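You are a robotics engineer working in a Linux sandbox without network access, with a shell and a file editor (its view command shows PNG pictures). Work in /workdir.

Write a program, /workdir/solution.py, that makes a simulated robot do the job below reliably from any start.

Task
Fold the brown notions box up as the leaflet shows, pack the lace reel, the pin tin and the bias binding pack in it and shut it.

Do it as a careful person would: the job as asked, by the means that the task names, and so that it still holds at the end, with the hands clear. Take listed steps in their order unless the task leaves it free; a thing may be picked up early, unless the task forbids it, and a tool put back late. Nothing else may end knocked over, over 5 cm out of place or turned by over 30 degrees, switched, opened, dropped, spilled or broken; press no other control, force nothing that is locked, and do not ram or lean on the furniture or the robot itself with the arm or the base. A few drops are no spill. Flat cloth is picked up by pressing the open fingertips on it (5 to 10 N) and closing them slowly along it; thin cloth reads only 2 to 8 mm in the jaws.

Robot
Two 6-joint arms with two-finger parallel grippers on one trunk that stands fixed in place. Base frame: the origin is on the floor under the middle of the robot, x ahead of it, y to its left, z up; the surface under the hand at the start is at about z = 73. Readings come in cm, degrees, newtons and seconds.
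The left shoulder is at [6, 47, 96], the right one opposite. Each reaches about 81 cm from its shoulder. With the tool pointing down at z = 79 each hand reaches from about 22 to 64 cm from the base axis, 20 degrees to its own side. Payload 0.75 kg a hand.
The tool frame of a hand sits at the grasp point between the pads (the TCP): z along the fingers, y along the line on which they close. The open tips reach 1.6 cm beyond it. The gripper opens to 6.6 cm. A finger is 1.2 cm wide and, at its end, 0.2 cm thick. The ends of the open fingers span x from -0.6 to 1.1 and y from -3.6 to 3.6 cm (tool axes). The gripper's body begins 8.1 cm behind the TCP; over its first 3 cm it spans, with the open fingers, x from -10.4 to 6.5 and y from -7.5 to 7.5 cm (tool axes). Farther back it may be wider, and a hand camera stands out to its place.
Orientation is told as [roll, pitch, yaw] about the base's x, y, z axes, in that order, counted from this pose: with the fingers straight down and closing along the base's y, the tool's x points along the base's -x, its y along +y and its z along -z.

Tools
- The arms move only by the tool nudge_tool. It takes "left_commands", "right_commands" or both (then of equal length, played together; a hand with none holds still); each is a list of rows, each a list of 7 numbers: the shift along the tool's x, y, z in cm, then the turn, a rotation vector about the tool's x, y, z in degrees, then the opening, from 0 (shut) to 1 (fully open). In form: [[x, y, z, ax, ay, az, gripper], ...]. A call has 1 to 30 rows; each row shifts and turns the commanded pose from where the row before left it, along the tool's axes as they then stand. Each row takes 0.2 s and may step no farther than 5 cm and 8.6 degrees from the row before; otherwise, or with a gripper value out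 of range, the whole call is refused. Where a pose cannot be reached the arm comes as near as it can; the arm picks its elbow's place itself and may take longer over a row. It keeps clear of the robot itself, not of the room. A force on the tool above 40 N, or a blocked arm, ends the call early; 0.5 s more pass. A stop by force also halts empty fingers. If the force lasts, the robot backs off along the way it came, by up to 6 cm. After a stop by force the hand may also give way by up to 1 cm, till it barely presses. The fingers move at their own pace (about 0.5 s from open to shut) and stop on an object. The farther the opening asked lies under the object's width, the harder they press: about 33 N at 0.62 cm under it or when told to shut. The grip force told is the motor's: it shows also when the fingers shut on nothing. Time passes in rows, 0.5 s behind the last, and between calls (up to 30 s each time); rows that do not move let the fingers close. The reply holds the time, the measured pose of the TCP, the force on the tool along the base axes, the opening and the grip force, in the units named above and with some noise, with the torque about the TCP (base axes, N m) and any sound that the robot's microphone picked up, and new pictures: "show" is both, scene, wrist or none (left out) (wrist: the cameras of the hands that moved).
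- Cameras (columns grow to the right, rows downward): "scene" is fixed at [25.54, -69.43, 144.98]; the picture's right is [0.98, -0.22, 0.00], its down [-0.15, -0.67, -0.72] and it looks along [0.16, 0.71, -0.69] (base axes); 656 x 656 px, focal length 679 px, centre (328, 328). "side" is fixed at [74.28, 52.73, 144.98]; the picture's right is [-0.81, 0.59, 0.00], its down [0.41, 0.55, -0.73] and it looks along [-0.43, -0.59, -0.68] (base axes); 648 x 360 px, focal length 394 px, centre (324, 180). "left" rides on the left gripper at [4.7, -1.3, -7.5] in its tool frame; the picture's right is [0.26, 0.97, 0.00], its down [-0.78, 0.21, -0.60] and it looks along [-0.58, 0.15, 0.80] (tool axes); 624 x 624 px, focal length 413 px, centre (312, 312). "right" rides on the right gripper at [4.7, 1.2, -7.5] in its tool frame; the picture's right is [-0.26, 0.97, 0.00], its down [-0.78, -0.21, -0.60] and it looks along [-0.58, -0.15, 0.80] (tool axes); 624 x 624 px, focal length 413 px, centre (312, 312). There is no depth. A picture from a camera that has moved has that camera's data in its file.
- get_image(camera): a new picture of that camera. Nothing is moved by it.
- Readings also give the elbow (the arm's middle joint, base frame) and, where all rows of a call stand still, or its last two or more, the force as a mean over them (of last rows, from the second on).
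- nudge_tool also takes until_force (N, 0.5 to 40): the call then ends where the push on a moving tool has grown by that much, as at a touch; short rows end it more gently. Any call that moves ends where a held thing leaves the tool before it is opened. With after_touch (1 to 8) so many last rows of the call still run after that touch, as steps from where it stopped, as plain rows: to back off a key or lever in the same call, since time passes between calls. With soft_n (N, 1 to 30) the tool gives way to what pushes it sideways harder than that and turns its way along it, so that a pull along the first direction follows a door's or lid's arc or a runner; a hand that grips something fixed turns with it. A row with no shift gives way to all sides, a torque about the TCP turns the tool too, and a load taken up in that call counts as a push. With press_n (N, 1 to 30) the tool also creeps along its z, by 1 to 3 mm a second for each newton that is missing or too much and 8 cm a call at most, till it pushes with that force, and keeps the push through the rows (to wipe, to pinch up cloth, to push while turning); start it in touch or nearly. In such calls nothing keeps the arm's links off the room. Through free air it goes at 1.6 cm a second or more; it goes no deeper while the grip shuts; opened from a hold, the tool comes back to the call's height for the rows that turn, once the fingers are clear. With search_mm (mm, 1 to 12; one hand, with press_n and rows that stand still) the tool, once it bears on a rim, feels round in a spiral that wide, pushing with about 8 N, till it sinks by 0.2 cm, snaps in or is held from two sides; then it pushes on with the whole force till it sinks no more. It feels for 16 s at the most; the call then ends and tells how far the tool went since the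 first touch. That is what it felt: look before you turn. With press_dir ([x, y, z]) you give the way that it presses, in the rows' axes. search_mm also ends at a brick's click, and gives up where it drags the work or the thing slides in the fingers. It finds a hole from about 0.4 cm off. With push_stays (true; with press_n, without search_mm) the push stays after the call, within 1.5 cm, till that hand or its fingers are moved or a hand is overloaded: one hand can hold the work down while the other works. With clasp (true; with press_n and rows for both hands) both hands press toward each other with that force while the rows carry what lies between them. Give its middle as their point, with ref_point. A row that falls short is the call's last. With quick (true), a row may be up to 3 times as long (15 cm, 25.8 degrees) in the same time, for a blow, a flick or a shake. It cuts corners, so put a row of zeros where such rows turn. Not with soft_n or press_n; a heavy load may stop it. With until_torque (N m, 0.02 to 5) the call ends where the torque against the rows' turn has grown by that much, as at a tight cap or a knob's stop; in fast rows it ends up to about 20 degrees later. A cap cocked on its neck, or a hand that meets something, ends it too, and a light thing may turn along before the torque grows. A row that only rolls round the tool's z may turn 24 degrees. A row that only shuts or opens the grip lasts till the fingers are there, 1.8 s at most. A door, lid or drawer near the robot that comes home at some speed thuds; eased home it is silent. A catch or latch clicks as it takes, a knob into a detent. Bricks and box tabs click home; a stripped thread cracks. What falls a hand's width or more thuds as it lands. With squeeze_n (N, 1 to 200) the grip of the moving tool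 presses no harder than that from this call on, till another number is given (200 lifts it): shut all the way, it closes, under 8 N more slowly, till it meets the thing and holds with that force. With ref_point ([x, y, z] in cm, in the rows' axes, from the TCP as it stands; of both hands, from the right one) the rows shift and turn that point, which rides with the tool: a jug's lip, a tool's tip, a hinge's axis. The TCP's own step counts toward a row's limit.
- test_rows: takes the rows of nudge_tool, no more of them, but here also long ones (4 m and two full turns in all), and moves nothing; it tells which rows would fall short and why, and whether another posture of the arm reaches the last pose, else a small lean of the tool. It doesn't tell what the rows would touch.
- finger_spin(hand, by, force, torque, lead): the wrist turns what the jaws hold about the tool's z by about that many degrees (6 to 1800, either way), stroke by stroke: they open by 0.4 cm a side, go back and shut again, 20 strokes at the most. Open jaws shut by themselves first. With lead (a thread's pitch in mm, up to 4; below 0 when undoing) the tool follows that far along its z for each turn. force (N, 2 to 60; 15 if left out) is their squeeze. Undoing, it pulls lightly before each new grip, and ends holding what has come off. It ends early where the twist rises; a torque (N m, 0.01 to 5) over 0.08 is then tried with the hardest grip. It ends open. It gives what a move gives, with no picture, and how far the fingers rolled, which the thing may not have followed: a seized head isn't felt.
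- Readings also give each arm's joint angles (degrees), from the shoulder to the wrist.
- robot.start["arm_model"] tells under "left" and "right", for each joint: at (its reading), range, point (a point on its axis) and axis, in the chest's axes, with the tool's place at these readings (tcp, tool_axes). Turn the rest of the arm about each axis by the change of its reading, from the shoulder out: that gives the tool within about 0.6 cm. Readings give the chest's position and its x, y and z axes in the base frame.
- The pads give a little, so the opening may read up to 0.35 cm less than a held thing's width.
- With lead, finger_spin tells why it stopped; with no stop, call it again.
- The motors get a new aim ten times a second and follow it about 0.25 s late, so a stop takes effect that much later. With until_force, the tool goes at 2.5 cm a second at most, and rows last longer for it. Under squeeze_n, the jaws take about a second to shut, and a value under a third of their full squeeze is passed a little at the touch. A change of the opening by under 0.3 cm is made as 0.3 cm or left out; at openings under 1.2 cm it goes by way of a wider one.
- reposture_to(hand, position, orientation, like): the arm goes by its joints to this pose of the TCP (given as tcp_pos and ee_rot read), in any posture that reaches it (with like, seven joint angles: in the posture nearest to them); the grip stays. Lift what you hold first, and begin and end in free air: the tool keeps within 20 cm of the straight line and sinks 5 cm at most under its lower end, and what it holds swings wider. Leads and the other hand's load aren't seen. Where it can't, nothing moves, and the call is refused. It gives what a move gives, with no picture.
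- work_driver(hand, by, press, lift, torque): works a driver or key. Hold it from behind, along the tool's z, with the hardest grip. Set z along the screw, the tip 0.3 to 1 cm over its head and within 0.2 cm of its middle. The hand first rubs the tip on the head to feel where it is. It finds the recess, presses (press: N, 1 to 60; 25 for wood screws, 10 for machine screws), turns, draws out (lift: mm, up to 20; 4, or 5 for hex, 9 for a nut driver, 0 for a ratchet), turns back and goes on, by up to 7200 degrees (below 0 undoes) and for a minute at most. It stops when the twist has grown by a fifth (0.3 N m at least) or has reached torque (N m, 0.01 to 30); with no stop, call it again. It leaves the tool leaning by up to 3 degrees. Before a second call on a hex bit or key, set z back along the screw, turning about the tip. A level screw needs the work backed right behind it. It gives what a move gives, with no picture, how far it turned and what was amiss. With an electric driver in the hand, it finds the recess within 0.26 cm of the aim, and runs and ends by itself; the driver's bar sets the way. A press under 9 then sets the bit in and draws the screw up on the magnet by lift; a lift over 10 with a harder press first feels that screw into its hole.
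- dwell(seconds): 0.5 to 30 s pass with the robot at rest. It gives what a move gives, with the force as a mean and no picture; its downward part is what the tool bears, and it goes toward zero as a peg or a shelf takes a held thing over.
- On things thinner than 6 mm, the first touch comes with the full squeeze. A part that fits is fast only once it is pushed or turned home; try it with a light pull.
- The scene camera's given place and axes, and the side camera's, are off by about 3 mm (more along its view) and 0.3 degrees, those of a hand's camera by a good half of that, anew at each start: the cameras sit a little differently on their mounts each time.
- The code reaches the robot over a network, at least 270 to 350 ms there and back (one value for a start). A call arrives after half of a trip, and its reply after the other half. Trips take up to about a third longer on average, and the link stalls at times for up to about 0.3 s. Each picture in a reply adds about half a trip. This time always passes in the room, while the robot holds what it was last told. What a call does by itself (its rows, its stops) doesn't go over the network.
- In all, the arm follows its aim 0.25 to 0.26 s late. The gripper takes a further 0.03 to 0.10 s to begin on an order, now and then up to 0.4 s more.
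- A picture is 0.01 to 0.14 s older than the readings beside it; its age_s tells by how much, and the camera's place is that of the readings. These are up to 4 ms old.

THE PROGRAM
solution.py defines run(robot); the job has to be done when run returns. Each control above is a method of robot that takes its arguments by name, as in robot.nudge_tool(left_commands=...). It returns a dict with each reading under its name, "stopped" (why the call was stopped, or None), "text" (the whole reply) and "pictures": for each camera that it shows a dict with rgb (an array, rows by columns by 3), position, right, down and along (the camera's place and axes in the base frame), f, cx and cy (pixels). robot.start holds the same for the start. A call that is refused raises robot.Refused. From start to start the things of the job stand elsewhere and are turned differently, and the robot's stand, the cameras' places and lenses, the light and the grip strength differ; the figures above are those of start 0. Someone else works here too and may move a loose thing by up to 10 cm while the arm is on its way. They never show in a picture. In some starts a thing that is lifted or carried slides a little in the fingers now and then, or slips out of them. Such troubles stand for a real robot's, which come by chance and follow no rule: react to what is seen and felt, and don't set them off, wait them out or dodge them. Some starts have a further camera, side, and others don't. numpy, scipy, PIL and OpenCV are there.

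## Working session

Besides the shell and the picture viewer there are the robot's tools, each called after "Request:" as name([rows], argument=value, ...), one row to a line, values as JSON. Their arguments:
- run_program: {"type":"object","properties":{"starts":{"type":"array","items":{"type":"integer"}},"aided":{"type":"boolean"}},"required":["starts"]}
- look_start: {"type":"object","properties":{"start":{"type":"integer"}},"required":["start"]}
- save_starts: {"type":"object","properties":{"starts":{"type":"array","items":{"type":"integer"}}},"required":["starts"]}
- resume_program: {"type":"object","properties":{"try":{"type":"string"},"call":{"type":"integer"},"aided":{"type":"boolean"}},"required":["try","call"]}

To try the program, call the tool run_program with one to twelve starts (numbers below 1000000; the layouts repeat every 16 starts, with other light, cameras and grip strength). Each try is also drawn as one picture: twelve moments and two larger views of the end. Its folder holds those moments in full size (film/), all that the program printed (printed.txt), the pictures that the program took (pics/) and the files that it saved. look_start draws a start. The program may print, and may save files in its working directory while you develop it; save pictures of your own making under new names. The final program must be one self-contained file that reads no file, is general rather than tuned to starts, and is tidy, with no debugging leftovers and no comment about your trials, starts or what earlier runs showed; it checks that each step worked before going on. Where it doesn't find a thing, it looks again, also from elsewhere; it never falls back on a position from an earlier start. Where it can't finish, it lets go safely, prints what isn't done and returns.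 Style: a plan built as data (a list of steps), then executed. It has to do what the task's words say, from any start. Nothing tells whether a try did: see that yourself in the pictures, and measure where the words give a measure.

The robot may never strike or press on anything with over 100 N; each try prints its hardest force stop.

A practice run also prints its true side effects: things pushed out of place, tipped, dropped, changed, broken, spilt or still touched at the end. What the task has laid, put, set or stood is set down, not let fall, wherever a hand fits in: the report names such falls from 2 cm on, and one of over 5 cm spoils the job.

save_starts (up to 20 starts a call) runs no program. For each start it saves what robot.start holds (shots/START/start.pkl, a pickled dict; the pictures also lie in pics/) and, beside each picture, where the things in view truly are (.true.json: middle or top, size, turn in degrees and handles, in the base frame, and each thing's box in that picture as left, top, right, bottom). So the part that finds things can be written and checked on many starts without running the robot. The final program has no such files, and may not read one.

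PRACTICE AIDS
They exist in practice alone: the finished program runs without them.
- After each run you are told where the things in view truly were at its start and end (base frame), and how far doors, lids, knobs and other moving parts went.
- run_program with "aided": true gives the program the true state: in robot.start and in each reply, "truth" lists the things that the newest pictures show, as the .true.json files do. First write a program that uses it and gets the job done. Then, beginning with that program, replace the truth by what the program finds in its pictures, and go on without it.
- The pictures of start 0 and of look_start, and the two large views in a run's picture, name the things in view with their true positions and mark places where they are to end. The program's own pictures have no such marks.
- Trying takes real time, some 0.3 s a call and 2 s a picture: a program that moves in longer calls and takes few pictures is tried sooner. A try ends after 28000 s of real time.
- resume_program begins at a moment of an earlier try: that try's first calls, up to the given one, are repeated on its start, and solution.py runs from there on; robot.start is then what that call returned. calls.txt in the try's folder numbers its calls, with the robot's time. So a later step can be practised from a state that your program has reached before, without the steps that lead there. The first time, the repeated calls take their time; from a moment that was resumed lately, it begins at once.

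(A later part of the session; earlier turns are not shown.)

Request:
run_program(starts=[0,2,3,8,10,11,12,13], aided=true)

```text
start 0: the program ran to its end; ended at 1150 s after 516 calls; force stops 1, the hardest at 43 N; side effects: none; picture: runs/112_start0/film.png
truly, at the start (base frame, cm): brown notions box middle [44.3, -9.5, 73.1], turned -12.0 degrees; lace reel middle [39.6, 27.9, 73.9], turned -58.0 degrees; brown notions box inside top [44.3, -9.4, 73.3], turned -12.0 degrees; pin tin middle [42.2, -35.8, 73.9], turned -175.0 degrees; bias binding pack middle [36.0, 19.7, 73.8], turned -165.0 degrees; brown notions box front wall middle [42.4, -18.7, 73.1], turned to -0.0 degrees (shut 90.0, open 0.0); brown notions box wall top middle [41.8, -21.3, 73.1], turned to -0.0 degrees (shut 90.0, open 0.0); brown notions box left front ear middle [31.5, -16.6, 73.1], turned to -0.0 degrees (shut 90.0, open 0.0); brown notions box inner wall middle [41.3, -24.0, 73.1], turned to 0.0 degrees (shut 90.0, open 0.0); brown notions box left side middle [33.4, -7.3, 73.1], turned to 0.0 degrees (shut 90.0, open 0.0); brown notions box right front ear middle [53.2, -21.1, 73.1], turned to -0.0 degrees (shut 90.0, open 0.0); brown notions box left lid wing middle [38.2, 10.5, 73.1], turned to 0.0 degrees (shut 90.0, open 0.0); brown notions box right side middle [55.1, -11.8, 73.1], turned to 0.0 degrees (shut 90.0, open 0.0); brown notions box back wall middle [46.2, -0.4, 73.1], turned to -0.0 degrees (shut 90.0, open 0.0); brown notions box left back ear middle [35.3, 1.8, 73.1], turned to 0.0 degrees (shut 90.0, open 0.0); brown notions box lid middle [48.0, 8.2, 73.1], turned to -0.0 degrees (shut 90.0, open 0.0)
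truly, at the end (base frame, cm): brown notions box middle [38.4, -0.3, 73.1], turned 0.0 degrees; lace reel middle [34.6, -2.8, 74.2], turned -129.0 degrees; brown notions box inside top [38.4, -0.2, 73.3], turned 0.0 degrees; pin tin middle [41.4, -1.8, 74.2], turned -117.0 degrees; bias binding pack middle [38.6, 3.1, 74.1], turned 179.0 degrees; folded red blouse middle [46.8, 51.5, 75.7], turned -89.0 degrees; brown notions box wall top middle [38.4, -6.9, 78.0], turned to 81.9 degrees (shut 90.0, open 0.0); folded red blouse middle [47.5, 50.7, 73.9], turned -91.0 degrees; brown notions box left front ear middle [32.6, -6.9, 75.6], turned to 89.6 degrees (shut 90.0, open 0.0); brown notions box left back ear middle [32.4, 6.3, 75.6], turned to 89.4 degrees (shut 90.0, open 0.0); brown notions box front wall middle [38.4, -7.3, 75.6], turned to 89.5 degrees (shut 90.0, open 0.0); brown notions box back wall middle [38.4, 6.7, 75.6], turned to 87.5 degrees (shut 90.0, open 0.0); brown notions box inner wall middle [38.4, -6.6, 75.7], turned to 97.2 degrees (shut 90.0, open 0.0); brown notions box lid flap middle [38.4, -6.1, 75.8], turned to 86.3 degrees (shut 90.0, open 0.0); brown notions box right front ear middle [44.1, -6.9, 75.6], turned to 89.6 degrees (shut 90.0, open 0.0); brown notions box right back ear middle [44.4, 6.3, 75.6], turned to 89.4 degrees (shut 90.0, open 0.0)
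truly, parts that move: brown notions box front wall turns from 90 (shut) to 0 (open) degrees: -0 at the start, -0.2 to 90.6 on the way, 89.5 at the end; brown notions box wall top turns from 90 (shut) to 0 (open) degrees: -0 at the start, -0 to 82.2 on the way, 81.9 at the end; brown notions box left front ear turns from 90 (shut) to 0 (open) degrees: -0 at the start, -16.8 to 151.6 on the way, 89.6 at the end; brown notions box inner wall turns from 90 (shut) to 0 (open) degrees: 0 at the start, -0.1 to 123.6 on the way, 97.2 at the end; brown notions box left side turns from 90 (shut) to 0 (open) degrees: 0 at the start, 0 to 145.4 on the way, 89.5 at the end; brown notions box right front ear turns from 90 (shut) to 0 (open) degrees: -0 at the start, -12.9 to 150.8 on the way, 89.6 at the end; brown notions box left lid wing turns from 90 (shut) to 0 (open) degrees: 0 at the start, 0 to 172 on the way, 101.5 at the end; brown notions box right side turns from 90 (shut) to 0 (open) degrees: 0 at the start, 0 to 143.6 on the way, 89.5 at the end
The box is folded, packed and shut.

start 2: the program ran to its end; ended at 1094 s after 484 calls; force stops 0; side effects: none; picture: runs/112_start2/film.png
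truly, at the start (base frame, cm): brown notions box middle [45.8, -3.9, 73.1], turned 17.0 degrees; lace reel middle [55.0, 27.6, 73.9], turned 76.0 degrees; brown notions box inside top [45.8, -3.8, 73.3], turned 17.0 degrees; pin tin middle [51.6, -29.7, 73.9], turned -10.0 degrees; bias binding pack middle [41.5, 31.0, 73.8], turned 178.0 degrees; brown notions box lid flap middle [38.1, 21.4, 73.1], turned to 0.0 degrees (shut 90.0, open 0.0); brown notions box lid middle [40.6, 13.4, 73.1], turned to -0.0 degrees (shut 90.0, open 0.0); brown notions box left lid wing middle [30.9, 10.8, 73.1], turned to 0.0 degrees (shut 90.0, open 0.0); brown notions box left side middle [35.2, -7.1, 73.1], turned to 0.0 degrees (shut 90.0, open 0.0); brown notions box right lid wing middle [50.0, 16.6, 73.1], turned to 0.0 degrees (shut 90.0, open 0.0); brown notions box left front ear middle [38.0, -16.2, 73.1], turned to -0.0 degrees (shut 90.0, open 0.0); brown notions box left back ear middle [32.6, 1.7, 73.1], turned to 0.0 degrees (shut 90.0, open 0.0); brown notions box back wall middle [43.1, 5.0, 73.1], turned to -0.0 degrees (shut 90.0, open 0.0); brown notions box front wall middle [48.5, -12.8, 73.1], turned to -0.0 degrees (shut 90.0, open 0.0); brown notions box wall top middle [49.3, -15.5, 73.1], turned to -0.0 degrees (shut 90.0, open 0.0); brown notions box right back ear middle [53.7, 8.2, 73.1], turned to 0.0 degrees (shut 90.0, open 0.0)
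truly, at the end (base frame, cm): brown notions box middle [37.5, -0.2, 73.1], turned 0.0 degrees; lace reel middle [33.9, -2.8, 74.2], turned 16.0 degrees; pin tin middle [40.6, -1.9, 74.2], turned 59.0 degrees; bias binding pack middle [37.6, 3.0, 74.1], turned 179.0 degrees; brown notions box wall top middle [37.5, -6.8, 78.0], turned to 89.4 degrees (shut 90.0, open 0.0); button bowl middle [44.0, -62.0, 87.4], turned 0.0 degrees; folded red blouse middle [41.8, 56.5, 75.7], turned -89.0 degrees; brown notions box left front ear middle [31.7, -6.7, 75.6], turned to 89.6 degrees (shut 90.0, open 0.0); brown notions box left back ear middle [31.6, 6.5, 75.6], turned to 89.6 degrees (shut 90.0, open 0.0); brown notions box front wall middle [37.5, -7.1, 75.6], turned to 89.4 degrees (shut 90.0, open 0.0); folded red blouse middle [42.5, 55.7, 73.9], turned -91.0 degrees; brown notions box inner wall middle [37.5, -6.4, 75.6], turned to 89.7 degrees (shut 90.0, open 0.0); brown notions box back wall middle [37.6, 6.7, 75.6], turned to 90.0 degrees (shut 90.0, open 0.0); brown notions box lid flap middle [37.5, -6.0, 75.4], turned to 87.7 degrees (shut 90.0, open 0.0); brown notions box right front ear middle [43.2, -6.8, 75.6], turned to 89.6 degrees (shut 90.0, open 0.0); brown notions box right back ear middle [43.5, 6.4, 75.6], turned to 89.6 degrees (shut 90.0, open 0.0)
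truly, parts that move: brown notions box lid flap turns from 90 (shut) to 0 (open) degrees: 0 at the start, 0 to 115.4 on the way, 87.7 at the end; brown notions box lid turns from 90 (shut) to 0 (open) degrees: -0 at the start, -1.1 to 92.4 on the way, 92.4 at the end; brown notions box left lid wing turns from 90 (shut) to 0 (open) degrees: 0 at the start, 0 to 172 on the way, 101.6 at the end; brown notions box left side turns from 90 (shut) to 0 (open) degrees: 0 at the start, 0 to 145.4 on the way, 89.4 at the end; brown notions box right lid wing turns from 90 (shut) to 0 (open) degrees: 0 at the start, 0 to 172 on the way, 101.3 at the end; brown notions box left front ear turns from 90 (shut) to 0 (open) degrees: -0 at the start, -17 to 151.8 on the way, 89.6 at the end; brown notions box left back ear turns from 90 (shut) to 0 (open) degrees: 0 at the start, -17.1 to 158.3 on the way, 89.6 at the end; brown notions box back wall turns from 90 (shut) to 0 (open) degrees: -0 at the start, -1 to 90.6 on the way, 90 at the end
The box is folded, packed and shut.

start 3: the program crashed; ended at 96 s after 56 calls; force stops 0; side effects: none; picture: runs/112_start3/film.png
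truly, at the start (base frame, cm): brown notions box middle [42.3, 0.1, 73.1], turned -2.0 degrees; lace reel middle [53.2, 36.7, 73.9], turned 54.0 degrees; brown notions box inside top [42.3, 0.3, 73.3], turned -2.0 degrees; pin tin middle [48.4, -30.0, 73.9], turned 89.0 degrees; bias binding pack middle [32.4, 40.1, 73.8], turned 142.0 degrees; brown notions box left front ear middle [30.9, -8.9, 73.1], turned to -0.0 degrees (shut 90.0, open 0.0); brown notions box left side middle [31.3, 0.6, 73.1], turned to 0.0 degrees (shut 90.0, open 0.0); brown notions box front wall middle [41.9, -9.2, 73.1], turned to -0.0 degrees (shut 90.0, open 0.0); brown notions box wall top middle [41.8, -11.9, 73.1], turned to -0.0 degrees (shut 90.0, open 0.0); brown notions box inner wall middle [41.7, -14.6, 73.1], turned to 0.0 degrees (shut 90.0, open 0.0); brown notions box left back ear middle [31.7, 9.8, 73.1], turned to 0.0 degrees (shut 90.0, open 0.0); brown notions box back wall middle [42.7, 9.4, 73.1], turned to -0.0 degrees (shut 90.0, open 0.0); brown notions box left lid wing middle [33.1, 18.9, 73.1], turned to 0.0 degrees (shut 90.0, open 0.0); brown notions box lid middle [43.1, 18.2, 73.1], turned to -0.0 degrees (shut 90.0, open 0.0); brown notions box right front ear middle [53.0, -9.8, 73.1], turned to -0.0 degrees (shut 90.0, open 0.0); brown notions box lid flap middle [43.4, 26.6, 73.1], turned to 0.0 degrees (shut 90.0, open 0.0)
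truly, at the end (base frame, cm): brown notions box middle [42.3, 0.1, 73.1], turned -2.0 degrees; lace reel middle [53.2, 36.7, 73.9], turned 54.0 degrees; pin tin middle [48.4, -30.0, 73.9], turned 89.0 degrees; bias binding pack middle [32.4, 40.1, 73.8], turned 142.0 degrees; brown notions box left lid wing middle [33.1, 18.9, 73.1], turned to 0.0 degrees (shut 90.0, open 0.0); brown notions box lid flap middle [43.4, 26.6, 73.1], turned to 0.0 degrees (shut 90.0, open 0.0); brown notions box lid middle [43.1, 18.2, 73.1], turned to -0.0 degrees (shut 90.0, open 0.0); button bowl middle [49.0, -57.0, 87.4], turned 0.0 degrees; brown notions box inner wall middle [41.7, -14.6, 73.1], turned to 0.0 degrees (shut 90.0, open 0.0); brown notions box left back ear middle [31.7, 9.8, 73.1], turned to 0.0 degrees (shut 90.0, open 0.0); brown notions box left front ear middle [30.9, -8.9, 73.1], turned to -0.0 degrees (shut 90.0, open 0.0); brown notions box wall top middle [41.8, -11.9, 73.1], turned to -0.0 degrees (shut 90.0, open 0.0); brown notions box back wall middle [42.7, 9.4, 73.1], turned to -0.0 degrees (shut 90.0, open 0.0); brown notions box front wall middle [41.9, -9.2, 73.1], turned to -0.0 degrees (shut 90.0, open 0.0); brown notions box right lid wing middle [53.1, 18.1, 73.1], turned to 0.0 degrees (shut 90.0, open 0.0); folded red blouse middle [46.8, 61.5, 75.7], turned -89.0 degrees
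truly, parts that move: brown notions box left front ear turns from 90 (shut) to 0 (open) degrees: -0 at the start, -0 to -0 on the way, -0 at the end; brown notions box left side turns from 90 (shut) to 0 (open) degrees: 0 at the start, 0 to 0 on the way, 0 at the end; brown notions box front wall turns from 90 (shut) to 0 (open) degrees: -0 at the start, -0 to -0 on the way, -0 at the end; brown notions box wall top turns from 90 (shut) to 0 (open) degrees: -0 at the start, -0 to -0 on the way, -0 at the end; brown notions box inner wall turns from 90 (shut) to 0 (open) degrees: 0 at the start, 0 to 0 on the way, 0 at the end; brown notions box left back ear turns from 90 (shut) to 0 (open) degrees: 0 at the start, 0 to 0 on the way, 0 at the end; brown notions box back wall turns from 90 (shut) to 0 (open) degrees: -0 at the start, -0 to -0 on the way, -0 at the end; brown notions box left lid wing turns from 90 (shut) to 0 (open) degrees: 0 at the start, 0 to 0 on the way, 0 at the end
Traceback (most recent call last):
  File "solution.py", line 2341, in run
    try: execute(job,PLAN[first:])
         ~~~~~~~^^^^^^^^^^^^^^^^^^
  File "solution.py", line 2251, in execute
    if not carry_out(job, step) and step.vital:
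           ~~~~~~~~~^^^^^^^^^^^
  File "solution.py", line 2327, in carry_out
    return _carry(job,step._replace(action=act))
  File "solution.py", line 2240, in carry_out
    step.action(job)
    ~~~~~~~~~~~^^^^^
  File "solution.py", line 2326, in act
    finally: compare(job,f'{n}:{step.title[:26]}')
             ~~~~~~~^^^^^^^^^^^^^^^^^^^^^^^^^^^^^^
  File "solution.py", line 2310, in compare
    t=T[k]['now'] if k in T else None; bad=t is not None and abs(t-b[k])>3.5
      ~~~~^^^^^^^
KeyError: 'now'

start 8: the program crashed; ended at 99 s after 56 calls; force stops 0; side effects: none; picture: runs/112_start8/film.png
truly, at the start (base frame, cm): brown notions box middle [40.9, -8.2, 73.1], turned 7.0 degrees; lace reel middle [34.2, 34.7, 73.9], turned 25.0 degrees; brown notions box inside top [40.9, -8.0, 73.3], turned 7.0 degrees; pin tin middle [48.9, -34.1, 73.9], turned 13.0 degrees; bias binding pack middle [34.2, 26.2, 73.8], turned 152.0 degrees; brown notions box lid flap middle [37.7, 18.1, 73.1], turned to 0.0 degrees (shut 90.0, open 0.0); brown notions box front wall middle [42.1, -17.5, 73.1], turned to -0.0 degrees (shut 90.0, open 0.0); brown notions box lid middle [38.7, 9.8, 73.1], turned to -0.0 degrees (shut 90.0, open 0.0); brown notions box wall top middle [42.4, -20.2, 73.1], turned to -0.0 degrees (shut 90.0, open 0.0); brown notions box inner wall middle [42.7, -22.8, 73.1], turned to 0.0 degrees (shut 90.0, open 0.0); brown notions box left front ear middle [31.1, -19.0, 73.1], turned to -0.0 degrees (shut 90.0, open 0.0); brown notions box right lid wing middle [48.6, 11.3, 73.1], turned to 0.0 degrees (shut 90.0, open 0.0); brown notions box left lid wing middle [28.8, 8.9, 73.1], turned to 0.0 degrees (shut 90.0, open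 0.0); brown notions box right front ear middle [53.0, -16.3, 73.1], turned to -0.0 degrees (shut 90.0, open 0.0); brown notions box back wall middle [39.8, 1.1, 73.1], turned to -0.0 degrees (shut 90.0, open 0.0); brown notions box left side middle [29.9, -9.5, 73.1], turned to 0.0 degrees (shut 90.0, open 0.0)
truly, at the end (base frame, cm): brown notions box middle [40.9, -8.2, 73.1], turned 7.0 degrees; lace reel middle [34.2, 34.7, 73.9], turned 25.0 degrees; brown notions box inside top [40.9, -8.0, 73.3], turned 7.0 degrees; pin tin middle [48.9, -34.1, 73.9], turned 13.0 degrees; bias binding pack middle [34.2, 26.2, 73.8], turned 152.0 degrees; brown notions box left front ear middle [31.1, -19.0, 73.1], turned to -0.0 degrees (shut 90.0, open 0.0); brown notions box inner wall middle [42.7, -22.8, 73.1], turned to 0.0 degrees (shut 90.0, open 0.0); brown notions box lid flap middle [37.7, 18.1, 73.1], turned to 0.0 degrees (shut 90.0, open 0.0); brown notions box wall top middle [42.4, -20.2, 73.1], turned to -0.0 degrees (shut 90.0, open 0.0); brown notions box front wall middle [42.1, -17.5, 73.1], turned to -0.0 degrees (shut 90.0, open 0.0); button bowl middle [44.0, -62.0, 87.4], turned 0.0 degrees; folded red blouse middle [41.8, 56.5, 75.7], turned -89.0 degrees; brown notions box left side middle [29.9, -9.5, 73.1], turned to 0.0 degrees (shut 90.0, open 0.0); brown notions box left lid wing middle [28.8, 8.9, 73.1], turned to 0.0 degrees (shut 90.0, open 0.0); folded red blouse middle [42.5, 55.7, 73.9], turned -91.0 degrees; brown notions box lid middle [38.7, 9.8, 73.1], turned to -0.0 degrees (shut 90.0, open 0.0)
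truly, parts that move: brown notions box lid flap turns from 90 (shut) to 0 (open) degrees: 0 at the start, 0 to 0 on the way, 0 at the end; brown notions box front wall turns from 90 (shut) to 0 (open) degrees: -0 at the start, -0 to -0 on the way, -0 at the end; brown notions box lid turns from 90 (shut) to 0 (open) degrees: -0 at the start, -0 to -0 on the way, -0 at the end; brown notions box wall top turns from 90 (shut) to 0 (open) degrees: -0 at the start, -0 to -0 on the way, -0 at the end; brown notions box inner wall turns from 90 (shut) to 0 (open) degrees: 0 at the start, 0 to 0 on the way, 0 at the end; brown notions box left front ear turns from 90 (shut) to 0 (open) degrees: -0 at the start, -0 to -0 on the way, -0 at the end; brown notions box right lid wing turns from 90 (shut) to 0 (open) degrees: 0 at the start, 0 to 0 on the way, 0 at the end; brown notions box left lid wing turns from 90 (shut) to 0 (open) degrees: 0 at the start, 0 to 0 on the way, 0 at the end
Traceback (most recent call last):
  File "solution.py", line 2341, in run
    try: execute(job,PLAN[first:])
         ~~~~~~~^^^^^^^^^^^^^^^^^^
  File "solution.py", line 2251, in execute
    if not carry_out(job, step) and step.vital:
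           ~~~~~~~~~^^^^^^^^^^^
  File "solution.py", line 2327, in carry_out
    return _carry(job,step._replace(action=act))
  File "solution.py", line 2240, in carry_out
    step.action(job)
    ~~~~~~~~~~~^^^^^
  File "solution.py", line 2326, in act
    finally: compare(job,f'{n}:{step.title[:26]}')
             ~~~~~~~^^^^^^^^^^^^^^^^^^^^^^^^^^^^^^
  File "solution.py", line 2310, in compare
    t=T[k]['now'] if k in T else None; bad=t is not None and abs(t-b[k])>3.5
      ~~~~^^^^^^^
KeyError: 'now'

start 10: the program crashed; ended at 100 s after 56 calls; force stops 0; side effects: none; picture: runs/112_start10/film.png
truly, at the start (base frame, cm): brown notions box middle [46.2, 9.1, 73.1], turned 4.0 degrees; lace reel middle [58.4, 43.7, 73.9], turned 37.0 degrees; brown notions box inside top [46.2, 9.3, 73.3], turned 4.0 degrees; pin tin middle [54.8, -32.7, 73.9], turned -133.0 degrees; bias binding pack middle [39.4, 44.2, 73.8], turned -132.0 degrees; brown notions box left lid wing middle [35.0, 26.8, 73.1], turned to 0.0 degrees (shut 90.0, open 0.0); brown notions box lid middle [45.0, 27.2, 73.1], turned to -0.0 degrees (shut 90.0, open 0.0); brown notions box lid flap middle [44.4, 35.5, 73.1], turned to 0.0 degrees (shut 90.0, open 0.0); brown notions box left back ear middle [34.6, 17.6, 73.1], turned to 0.0 degrees (shut 90.0, open 0.0); brown notions box back wall middle [45.6, 18.4, 73.1], turned to -0.0 degrees (shut 90.0, open 0.0); brown notions box right lid wing middle [54.9, 28.2, 73.1], turned to 0.0 degrees (shut 90.0, open 0.0); brown notions box left front ear middle [35.9, -1.2, 73.1], turned to -0.0 degrees (shut 90.0, open 0.0); brown notions box right back ear middle [56.6, 19.1, 73.1], turned to 0.0 degrees (shut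 90.0, open 0.0); brown notions box left side middle [35.2, 8.3, 73.1], turned to 0.0 degrees (shut 90.0, open 0.0); brown notions box inner wall middle [47.3, -5.6, 73.1], turned to 0.0 degrees (shut 90.0, open 0.0); brown notions box wall top middle [47.1, -3.0, 73.1], turned to -0.0 degrees (shut 90.0, open 0.0)
truly, at the end (base frame, cm): brown notions box middle [46.2, 9.1, 73.1], turned 4.0 degrees; lace reel middle [58.4, 43.7, 73.9], turned 37.0 degrees; brown notions box inside top [46.2, 9.3, 73.3], turned 4.0 degrees; pin tin middle [54.8, -32.7, 73.9], turned -133.0 degrees; bias binding pack middle [39.4, 44.2, 73.8], turned -132.0 degrees; brown notions box left lid wing middle [35.0, 26.8, 73.1], turned to 0.0 degrees (shut 90.0, open 0.0); brown notions box lid flap middle [44.4, 35.5, 73.1], turned to 0.0 degrees (shut 90.0, open 0.0); brown notions box lid middle [45.0, 27.2, 73.1], turned to -0.0 degrees (shut 90.0, open 0.0); brown notions box left back ear middle [34.6, 17.6, 73.1], turned to 0.0 degrees (shut 90.0, open 0.0); button bowl middle [49.0, -57.0, 87.4], turned 0.0 degrees; brown notions box back wall middle [45.6, 18.4, 73.1], turned to -0.0 degrees (shut 90.0, open 0.0); brown notions box left side middle [35.2, 8.3, 73.1], turned to 0.0 degrees (shut 90.0, open 0.0); brown notions box right lid wing middle [54.9, 28.2, 73.1], turned to 0.0 degrees (shut 90.0, open 0.0); brown notions box right back ear middle [56.6, 19.1, 73.1], turned to 0.0 degrees (shut 90.0, open 0.0); folded red blouse middle [46.8, 61.5, 75.7], turned -89.0 degrees; folded red blouse middle [47.5, 60.7, 73.9], turned -91.0 degrees
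truly, parts that move: brown notions box left lid wing turns from 90 (shut) to 0 (open) degrees: 0 at the start, 0 to 0 on the way, 0 at the end; brown notions box lid turns from 90 (shut) to 0 (open) degrees: -0 at the start, -0 to -0 on the way, -0 at the end; brown notions box lid flap turns from 90 (shut) to 0 (open) degrees: 0 at the start, 0 to 0 on the way, 0 at the end; brown notions box left back ear turns from 90 (shut) to 0 (open) degrees: 0 at the start, 0 to 0 on the way, 0 at the end; brown notions box back wall turns from 90 (shut) to 0 (open) degrees: -0 at the start, -0 to -0 on the way, -0 at the end; brown notions box right lid wing turns from 90 (shut) to 0 (open) degrees: 0 at the start, 0 to 0 on the way, 0 at the end; brown notions box left front ear turns from 90 (shut) to 0 (open) degrees: -0 at the start, -0 to -0 on the way, -0 at the end; brown notions box right back ear turns from 90 (shut) to 0 (open) degrees: 0 at the start, 0 to 0 on the way, 0 at the end
Traceback (most recent call last):
  File "solution.py", line 2341, in run
    try: execute(job,PLAN[first:])
         ~~~~~~~^^^^^^^^^^^^^^^^^^
  File "solution.py", line 2251, in execute
    if not carry_out(job, step) and step.vital:
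           ~~~~~~~~~^^^^^^^^^^^
  File "solution.py", line 2327, in carry_out
    return _carry(job,step._replace(action=act))
  File "solution.py", line 2240, in carry_out
    step.action(job)
    ~~~~~~~~~~~^^^^^
  File "solution.py", line 2326, in act
    finally: compare(job,f'{n}:{step.title[:26]}')
             ~~~~~~~^^^^^^^^^^^^^^^^^^^^^^^^^^^^^^
  File "solution.py", line 2310, in compare
    t=T[k]['now'] if k in T else None; bad=t is not None and abs(t-b[k])>3.5
      ~~~~^^^^^^^
KeyError: 'now'

start 11: the program ran to its end; ended at 1061 s after 462 calls; force stops 0; side effects: none; picture: runs/112_start11/film.png
truly, at the start (base frame, cm): brown notions box middle [41.5, 4.6, 73.1], turned -34.0 degrees; lace reel middle [48.5, 40.4, 73.9], turned -113.0 degrees; brown notions box inside top [41.6, 4.7, 73.3], turned -34.0 degrees; pin tin middle [56.6, -18.8, 73.9], turned -37.0 degrees; bias binding pack middle [62.7, 37.3, 73.8], turned -102.0 degrees; brown notions box left lid wing middle [43.5, 25.5, 73.1], turned to 0.0 degrees (shut 90.0, open 0.0); brown notions box left back ear middle [37.5, 18.5, 73.1], turned to 0.0 degrees (shut 90.0, open 0.0); brown notions box lid middle [51.7, 19.6, 73.1], turned to -0.0 degrees (shut 90.0, open 0.0); brown notions box back wall middle [46.7, 12.3, 73.1], turned to -0.0 degrees (shut 90.0, open 0.0); brown notions box front wall middle [36.3, -3.1, 73.1], turned to -0.0 degrees (shut 90.0, open 0.0); brown notions box wall top middle [34.8, -5.4, 73.1], turned to -0.0 degrees (shut 90.0, open 0.0); brown notions box inner wall middle [33.3, -7.7, 73.1], turned to 0.0 degrees (shut 90.0, open 0.0); brown notions box lid flap middle [56.3, 26.6, 73.1], turned to 0.0 degrees (shut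 90.0, open 0.0); brown notions box left side middle [32.3, 10.8, 73.1], turned to 0.0 degrees (shut 90.0, open 0.0); brown notions box left front ear middle [27.1, 2.9, 73.1], turned to -0.0 degrees (shut 90.0, open 0.0); brown notions box right front ear middle [45.4, -9.5, 73.1], turned to -0.0 degrees (shut 90.0, open 0.0)
truly, at the end (base frame, cm): brown notions box middle [37.8, -0.2, 73.1], turned 0.0 degrees; lace reel middle [34.3, -3.1, 74.2], turned 165.0 degrees; brown notions box inside top [37.8, -0.1, 73.3], turned 0.0 degrees; pin tin middle [40.8, -2.0, 74.2], turned 23.0 degrees; bias binding pack middle [38.4, 3.0, 74.1], turned 180.0 degrees; button middle [47.2, -55.7, 85.0], turned 100.0 degrees; button middle [49.7, -54.9, 85.0], turned 50.0 degrees; button bowl middle [49.0, -57.0, 87.4], turned 0.0 degrees; button middle [47.2, -58.3, 85.0], turned 150.0 degrees; brown notions box wall top middle [37.8, -6.9, 78.0], turned to 81.6 degrees (shut 90.0, open 0.0); brown notions box left front ear middle [32.0, -6.8, 75.6], turned to 89.6 degrees (shut 90.0, open 0.0); button middle [51.2, -57.0, 85.0], turned 0.0 degrees; brown notions box front wall middle [37.8, -7.2, 75.6], turned to 89.5 degrees (shut 90.0, open 0.0); brown notions box left back ear middle [31.9, 6.4, 75.6], turned to 89.6 degrees (shut 90.0, open 0.0); button middle [49.7, -59.1, 85.0], turned -160.0 degrees; brown notions box inner wall middle [37.8, -6.5, 75.7], turned to 97.5 degrees (shut 90.0, open 0.0)
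truly, parts that move: brown notions box left lid wing turns from 90 (shut) to 0 (open) degrees: 0 at the start, 0 to 172 on the way, 101.3 at the end; brown notions box left back ear turns from 90 (shut) to 0 (open) degrees: 0 at the start, -16.5 to 153.2 on the way, 89.6 at the end; brown notions box lid turns from 90 (shut) to 0 (open) degrees: -0 at the start, -0.5 to 93.8 on the way, 93.8 at the end; brown notions box back wall turns from 90 (shut) to 0 (open) degrees: -0 at the start, -4.8 to 90.7 on the way, 88.3 at the end; brown notions box front wall turns from 90 (shut) to 0 (open) degrees: -0 at the start, -0.1 to 90.6 on the way, 89.5 at the end; brown notions box wall top turns from 90 (shut) to 0 (open) degrees: -0 at the start, -0 to 83.2 on the way, 81.6 at the end; brown notions box inner wall turns from 90 (shut) to 0 (open) degrees: 0 at the start, 0 to 111.1 on the way, 97.5 at the end; brown notions box lid flap turns from 90 (shut) to 0 (open) degrees: 0 at the start, -0.2 to 113.5 on the way, 86.1 at the end
The box is folded, packed and shut.

start 12: the program ran to its end; ended at 271 s after 148 calls; force stops 0; side effects: none; picture: runs/112_start12/film.png
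truly, at the start (base frame, cm): brown notions box middle [44.3, -8.8, 73.1], turned 28.0 degrees; lace reel middle [57.5, 22.0, 73.9], turned 146.0 degrees; brown notions box inside top [44.2, -8.6, 73.3], turned 28.0 degrees; pin tin middle [42.2, -33.9, 73.9], turned -133.0 degrees; bias binding pack middle [37.6, 26.2, 73.8], turned -142.0 degrees; brown notions box left front ear middle [39.1, -22.4, 73.1], turned to -0.0 degrees (shut 90.0, open 0.0); brown notions box front wall middle [48.8, -17.0, 73.1], turned to -0.0 degrees (shut 90.0, open 0.0); brown notions box wall top middle [50.1, -19.4, 73.1], turned to -0.0 degrees (shut 90.0, open 0.0); brown notions box inner wall middle [51.4, -21.8, 73.1], turned to -0.0 degrees (shut 90.0, open 0.0); brown notions box left side middle [34.6, -14.0, 73.1], turned to 0.0 degrees (shut 90.0, open 0.0); brown notions box right front ear middle [58.6, -11.9, 73.1], turned to -0.0 degrees (shut 90.0, open 0.0); brown notions box left back ear middle [30.2, -5.9, 73.1], turned to 0.0 degrees (shut 90.0, open 0.0); brown notions box lid flap middle [31.7, 14.5, 73.1], turned to 0.0 degrees (shut 90.0, open 0.0); brown notions box back wall middle [39.9, -0.6, 73.1], turned to -0.0 degrees (shut 90.0, open 0.0); brown notions box right side middle [54.1, -3.5, 73.1], turned to -0.0 degrees (shut 90.0, open 0.0); brown notions box lid middle [35.7, 7.2, 73.1], turned to -0.0 degrees (shut 90.0, open 0.0)
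truly, at the end (base frame, cm): brown notions box middle [39.1, -14.4, 73.2], turned 2.0 degrees; lace reel middle [57.5, 22.0, 73.9], turned 146.0 degrees; brown notions box inside top [39.1, -14.2, 73.3], turned 2.0 degrees; pin tin middle [43.3, -37.3, 73.9], turned -138.0 degrees; bias binding pack middle [43.8, 35.0, 73.8], turned 163.0 degrees; brown notions box left front ear middle [28.4, -24.3, 73.2], turned to 0.1 degrees (shut 90.0, open 0.0); brown notions box inner wall middle [39.6, -29.2, 73.2], turned to 0.0 degrees (shut 90.0, open 0.0); brown notions box wall top middle [39.5, -26.5, 73.2], turned to 0.1 degrees (shut 90.0, open 0.0); brown notions box front wall middle [39.4, -23.7, 73.1], turned to -0.0 degrees (shut 90.0, open 0.0); brown notions box left side middle [28.0, -14.8, 73.2], turned to 0.0 degrees (shut 90.0, open 0.0); folded red blouse middle [46.8, 51.5, 75.7], turned -89.0 degrees; brown notions box lid flap middle [38.2, 12.0, 73.2], turned to 0.1 degrees (shut 90.0, open 0.0); brown notions box right front ear middle [50.5, -23.5, 73.2], turned to 0.0 degrees (shut 90.0, open 0.0); folded red blouse middle [47.5, 50.7, 73.9], turned -91.0 degrees; brown notions box left back ear middle [27.8, -5.5, 73.2], turned to 0.0 degrees (shut 90.0, open 0.0); brown notions box right side middle [50.2, -14.1, 73.2], turned to 0.0 degrees (shut 90.0, open 0.0)
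truly, parts that move: brown notions box left front ear turns from 90 (shut) to 0 (open) degrees: -0 at the start, -0 to 0.1 on the way, 0.1 at the end; brown notions box front wall turns from 90 (shut) to 0 (open) degrees: -0 at the start, -0 to -0 on the way, -0 at the end; brown notions box wall top turns from 90 (shut) to 0 (open) degrees: -0 at the start, -0 to 0.1 on the way, 0.1 at the end; brown notions box inner wall turns from 90 (shut) to 0 (open) degrees: -0 at the start, -0 to -0 on the way, 0 at the end; brown notions box left side turns from 90 (shut) to 0 (open) degrees: 0 at the start, 0 to 0 on the way, 0 at the end; brown notions box right front ear turns from 90 (shut) to 0 (open) degrees: -0 at the start, -0 to -0 on the way, 0 at the end; brown notions box left back ear turns from 90 (shut) to 0 (open) degrees: 0 at the start, 0 to 0 on the way, 0 at the end; brown notions box lid flap turns from 90 (shut) to 0 (open) degrees: 0 at the start, 0 to 0.1 on the way, 0.1 at the end
Not done: lay the blank ready; fold the near side up; fold the far side up; fold the near

start 13: the program ran to its end; ended at 1189 s after 536 calls; force stops 1, the hardest at 40 N; side effects: none; picture: runs/112_start13/film.png
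truly, at the start (base frame, cm): brown notions box middle [38.1, -4.3, 73.1], turned 35.0 degrees; lace reel middle [40.6, 38.3, 73.9], turned 8.0 degrees; brown notions box inside top [38.0, -4.1, 73.3], turned 35.0 degrees; pin tin middle [31.2, -34.2, 73.9], turned -76.0 degrees; bias binding pack middle [41.6, 29.5, 73.8], turned 83.0 degrees; brown notions box left side middle [29.0, -10.5, 73.1], turned to 0.0 degrees (shut 90.0, open 0.0); brown notions box left front ear middle [34.4, -18.3, 73.1], turned to -0.0 degrees (shut 90.0, open 0.0); brown notions box right lid wing middle [35.9, 16.6, 73.1], turned to 0.0 degrees (shut 90.0, open 0.0); brown notions box lid middle [27.8, 10.7, 73.1], turned to -0.0 degrees (shut 90.0, open 0.0); brown notions box front wall middle [43.4, -11.9, 73.1], turned to -0.0 degrees (shut 90.0, open 0.0); brown notions box lid flap middle [23.1, 17.5, 73.1], turned to 0.0 degrees (shut 90.0, open 0.0); brown notions box wall top middle [44.9, -14.2, 73.1], turned to -0.0 degrees (shut 90.0, open 0.0); brown notions box left back ear middle [23.7, -2.9, 73.1], turned to 0.0 degrees (shut 90.0, open 0.0); brown notions box inner wall middle [46.4, -16.4, 73.1], turned to -0.0 degrees (shut 90.0, open 0.0); brown notions box right back ear middle [41.9, 9.6, 73.1], turned to 0.0 degrees (shut 90.0, open 0.0); brown notions box back wall middle [32.8, 3.4, 73.1], turned to -0.0 degrees (shut 90.0, open 0.0)
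truly, at the end (base frame, cm): brown notions box middle [38.3, -0.8, 73.1], turned -1.0 degrees; lace reel middle [34.7, -3.3, 74.2], turned -69.0 degrees; brown notions box inside top [38.3, -0.7, 73.3], turned -1.0 degrees; pin tin middle [41.4, -2.6, 74.2], turned 15.0 degrees; bias binding pack middle [39.0, 2.6, 74.1], turned 180.0 degrees; button bowl middle [44.0, -62.0, 87.4], turned 0.0 degrees; brown notions box wall top middle [38.2, -7.4, 77.9], turned to 91.7 degrees (shut 90.0, open 0.0); folded red blouse middle [41.8, 56.5, 75.7], turned -89.0 degrees; brown notions box left front ear middle [32.4, -7.3, 75.6], turned to 89.6 degrees (shut 90.0, open 0.0); brown notions box left back ear middle [32.5, 5.9, 75.6], turned to 89.5 degrees (shut 90.0, open 0.0); brown notions box front wall middle [38.2, -7.8, 75.6], turned to 89.4 degrees (shut 90.0, open 0.0); folded red blouse middle [42.5, 55.7, 73.9], turned -91.0 degrees; brown notions box inner wall middle [38.2, -7.1, 75.6], turned to 87.5 degrees (shut 90.0, open 0.0); brown notions box back wall middle [38.5, 6.1, 75.6], turned to 89.1 degrees (shut 90.0, open 0.0); brown notions box lid flap middle [38.2, -6.7, 75.4], turned to 86.6 degrees (shut 90.0, open 0.0); brown notions box right back ear middle [44.4, 5.6, 75.6], turned to 89.5 degrees (shut 90.0, open 0.0)
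truly, parts that move: brown notions box left side turns from 90 (shut) to 0 (open) degrees: 0 at the start, 0 to 145 on the way, 89.5 at the end; brown notions box left front ear turns from 90 (shut) to 0 (open) degrees: -0 at the start, -16.2 to 151.8 on the way, 89.6 at the end; brown notions box right lid wing turns from 90 (shut) to 0 (open) degrees: 0 at the start, 0 to 172 on the way, 94.3 at the end; brown notions box lid turns from 90 (shut) to 0 (open) degrees: -0 at the start, -0.4 to 93.4 on the way, 93.4 at the end; brown notions box front wall turns from 90 (shut) to 0 (open) degrees: -0 at the start, -0 to 90.5 on the way, 89.4 at the end; brown notions box lid flap turns from 90 (shut) to 0 (open) degrees: 0 at the start, 0 to 114.8 on the way, 86.6 at the end; brown notions box wall top turns from 90 (shut) to 0 (open) degrees: -0 at the start, -0 to 91.7 on the way, 91.7 at the end; brown notions box left back ear turns from 90 (shut) to 0 (open) degrees: 0 at the start, -16.4 to 156.9 on the way, 89.5 at the end
The box is folded, packed and shut.
```

```bash
cd /workdir; cat runs/112_start0/log.txt | cut -c1-170; cat runs/112_start12/log.txt | cut -c1-170
```

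```text
0:find the blank #42 t=73 [ 43.8  -9.6 -12.3] [-0.5 -0.1 -0.3]
42:find the goods #56 t=99 [ 43.8  -9.6 -12.3] [-0.5 -0.1 -0.3]
56:get the lace reel out of t #69 t=119 [ 43.8  -9.6 -12.3] [-0.5 -0.1 -0.3]
69:get the pin tin out of the #76 t=136 [ 43.8  -9.6 -12.3] [-0.5 -0.1 -0.3]
get the pin tin out of the way: the pin tin is not properly in the hand
79:get the pin tin out of the #93 t=163 [ 43.8  -9.6 -12.3] [-0.5 -0.1 -0.3]
93:get the pin tin out of the #106 t=185 [ 43.8  -9.6 -12.3] [-0.5 -0.1 -0.3]
106:get the bias binding pack  #121 t=213 [ 43.8  -9.6 -12.3] [-0.5 -0.1 -0.3]
121:lay the blank ready #130 t=233 [ 39.3 -13.4  -3.1] [-0.4 -0.1 -0.1]
130:lay the blank ready #137 t=249 [ 38.5 -14.   -1.3] [-0.4 -0.1 -0.3]
137:fold the near side up #156 t=284 [ 38.7 -14.2  -1.3] [-0.4 -0.2 -0.3] LS=22/20
156:fold the near side up #167 t=305 [ 38.8 -14.2  -1.1] [-0.4 -0.2 -0.1] LS=33/32
167:fold the near side up #174 t=322 [ 39.2 -14.2  -0.4] [-0.3 -0.1 -0.4] LS=67/67
174:fold the near side up #182 t=338 [ 39.6 -14.1   0.5] [-0.5 -0.1 -0.5] LS=80/80 LF=-6/-6 LB=-6/-6
182:fold the far side up #198 t=367 [ 39.6 -14.1   0.6] [-0.5 -0.1 -0.4] RS=3/3
198:fold the far side up #209 t=388 [ 39.8 -14.    1. ] [-0.4 -0.  -0. ] RS=11/8
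209:fold the far side up #230 t=432 [ 38.7 -14.1   0.4] [-0.4 -0.  -0.6] RS=24/22
230:fold the far side up #241 t=453 [ 38.3 -14.2  -0.6] [-0.4 -0.  -0.6] RS=29/30
241:fold the far side up #248 t=470 [ 38.3 -14.2  -0.9] [-0.4  0.1 -0.9] RS=67/68
248:fold the far side up #256 t=487 [ 38.2 -14.5  -0.9] [-0.4 -0.1  0.1] RS=81/81 RF=-5/-5 RB=-5
256:fold the near front ear in #263 t=510 [ 37.9 -14.5  -1.8] [-0.4 -0.1 -0.8] LF=79/80
263:fold the far front ear in #269 t=529 [ 37.9 -14.5  -1.6] [-0.4 -0.1 -0.6] RF=80/79
269:fold the near back ear in #276 t=552 [ 37.7 -14.5  -1.9] [-0.5 -0.   0.1] LB=84/84
276:fold the far back ear in #283 t=578 [ 37.8 -14.5  -1.8] [-0.4  0.  -0.8] RB=83/84
283:lift the inner wall #300 t=610 [ 37.8 -14.5  -2. ] [-0.4 -0.  -1. ] IW=13/11
300:lift the inner wall #311 t=631 [ 37.8 -14.5  -1.9] [-0.5 -0.  -0.9] IW=24/22
311:fold the front wall up #319 t=653 [ 37.7 -14.5  -1.8] [-0.6 -0.  -0.8] FW=39/39 IW=32/30
319:crease the wall top #326 t=670 [ 37.9 -14.5  -1.3] [-0.5 -0.1 -0.3] FW=22/35! WT=46/4! IW=23/48!
326:roll the inner wall over #337 t=704 [ 37.8 -14.5  -1.4] [-0.5 -0.1 -0.4] LS=89/85! RS=89/84! LF=89/80! RF=89/79! FW=90/35! WT=70/4! IW=110/48!
   #349 stopped in row 3 (left hand): the force on the tool passed its limit at 43 N (the readings are from after the 
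337:lock the tabs #349 t=728 [38.5 -7.2 -0.5] [-0.4 -0.3 -0.5] WT=71/60! IW=110/120!
lock the tabs: stopped in row 3 (left hand): the force on the tool passed its limit at 43 N (the readings are from after the stop); the commanded pose is now the measured
   #364 heard: click, click
353:lock the tabs #371 t=767 [38.2 -6.6  0.7] [-0.5 -0.1 -0.3] WT=87/82! IW=92/97!
371:set the far back ear squar #378 t=785 [38.4 -6.7  0.6] [-0.4  0.  -0.4] RB=89/88 WT=87/82! IW=92/97!
378:set the near back ear squa #383 t=796 [38.  -6.8 -0.2] [-0.5  0.  -0.2] LB=92/89 WT=87/82! IW=93/97!
383:fold the back wall up #398 t=835 [38.1 -6.5 -0.5] [-0.5  0.1 -0.5] WT=87/82! IW=92/98! BW=35/35
398:crease the far wing #405 t=857 [38.  -6.6  0.1] [-0.5 -0.1 -0.9] WT=87/82! IW=92/98! RW=58
405:crease the far wing #413 t=884 [37.7 -6.4  1.6] [-0.5 -0.  -0.4] WT=87/82! IW=92/98! RW=91
413:crease the near wing #420 t=909 [ 39.1  -9.2 -14.1] [-0.4 -0.1 -1.1] WT=87/82! IW=92/98! BW=32/33 LW=59
420:crease the near wing #428 t=944 [ 39.4  -9.5 -17.9] [-0.5  0.  -0.9] WT=87/82! IW=92/98! LW=102
428:crease the flap #435 t=965 [38.1 -6.6 -1.1] [-0.4  0.2 -1.1] WT=86/82! IW=92/98! BW=27/28 FL=48/48
435:stand the box ready for pa #441 t=979 [38.  -0.2 -0.2] [-0.5  0.  -0.2] WT=87/80! IW=93/99!
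441:pack the lace reel #456 t=1009 [37.8 -0.2 -0.9] [-0.6  0.  -0.9] WT=88/80! IW=93/99!
456:pack the pin tin #471 t=1038 [37.8 -0.2 -0.3] [-0.6  0.  -0.3] WT=87/80! IW=92/99!
471:pack the bias binding pack #486 t=1070 [37.7 -0.1 -1.6] [-0.7  0.1 -1.6] WT=88/80! IW=93/99! RW=94/93
486:shut the lid #512 t=1138 [37.9 -0.5 -0.3] [-0.5 -0.2 -0.3] RS=92/90 WT=87/82! IW=92/97! BW=96/28! LID=81/93! FL=70/86!
The box is folded, packed and shut.
0:find the blank #42 t=70 [44.4 -8.7 28.6] [0.1 0.1 0.6]
42:find the goods #55 t=93 [44.4 -8.7 28.6] [0.1 0.1 0.6]
55:get the pin tin out of the #68 t=112 [44.4 -8.7 28.6] [0.1 0.1 0.6]
68:get the bias binding pack  #75 t=128 [44.4 -8.7 28.6] [0.1 0.1 0.6]
get the bias binding pack out of the way: the bias binding pack is not properly in the hand
78:get the bias binding pack  #92 t=154 [44.4 -8.7 28.6] [0.1 0.1 0.6]
92:get the bias binding pack  #105 t=177 [44.4 -8.7 28.6] [0.1 0.1 0.6]
105:lay the blank ready #114 t=198 [ 40.9 -14.1   7.2] [0.1 0.1 0.2]
114:lay the blank ready #121 t=213 [ 40.2 -14.2   5.1] [0.1 0.2 0.1]
121:lay the blank ready #128 t=228 [ 39.7 -14.2   3.7] [0.2 0.1 0.7]
128:lay the blank ready #135 t=242 [ 39.5 -14.3   3.1] [0.1 0.1 0.1]
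135:lay the blank ready #142 t=257 [ 39.2 -14.3   2.2] [0.1 0.1 0.2]
Not done: lay the blank ready; fold the near side up; fold the far side up; fold the near front ear in; fold the far front ear in; fold the near back ear in; fold the far
```

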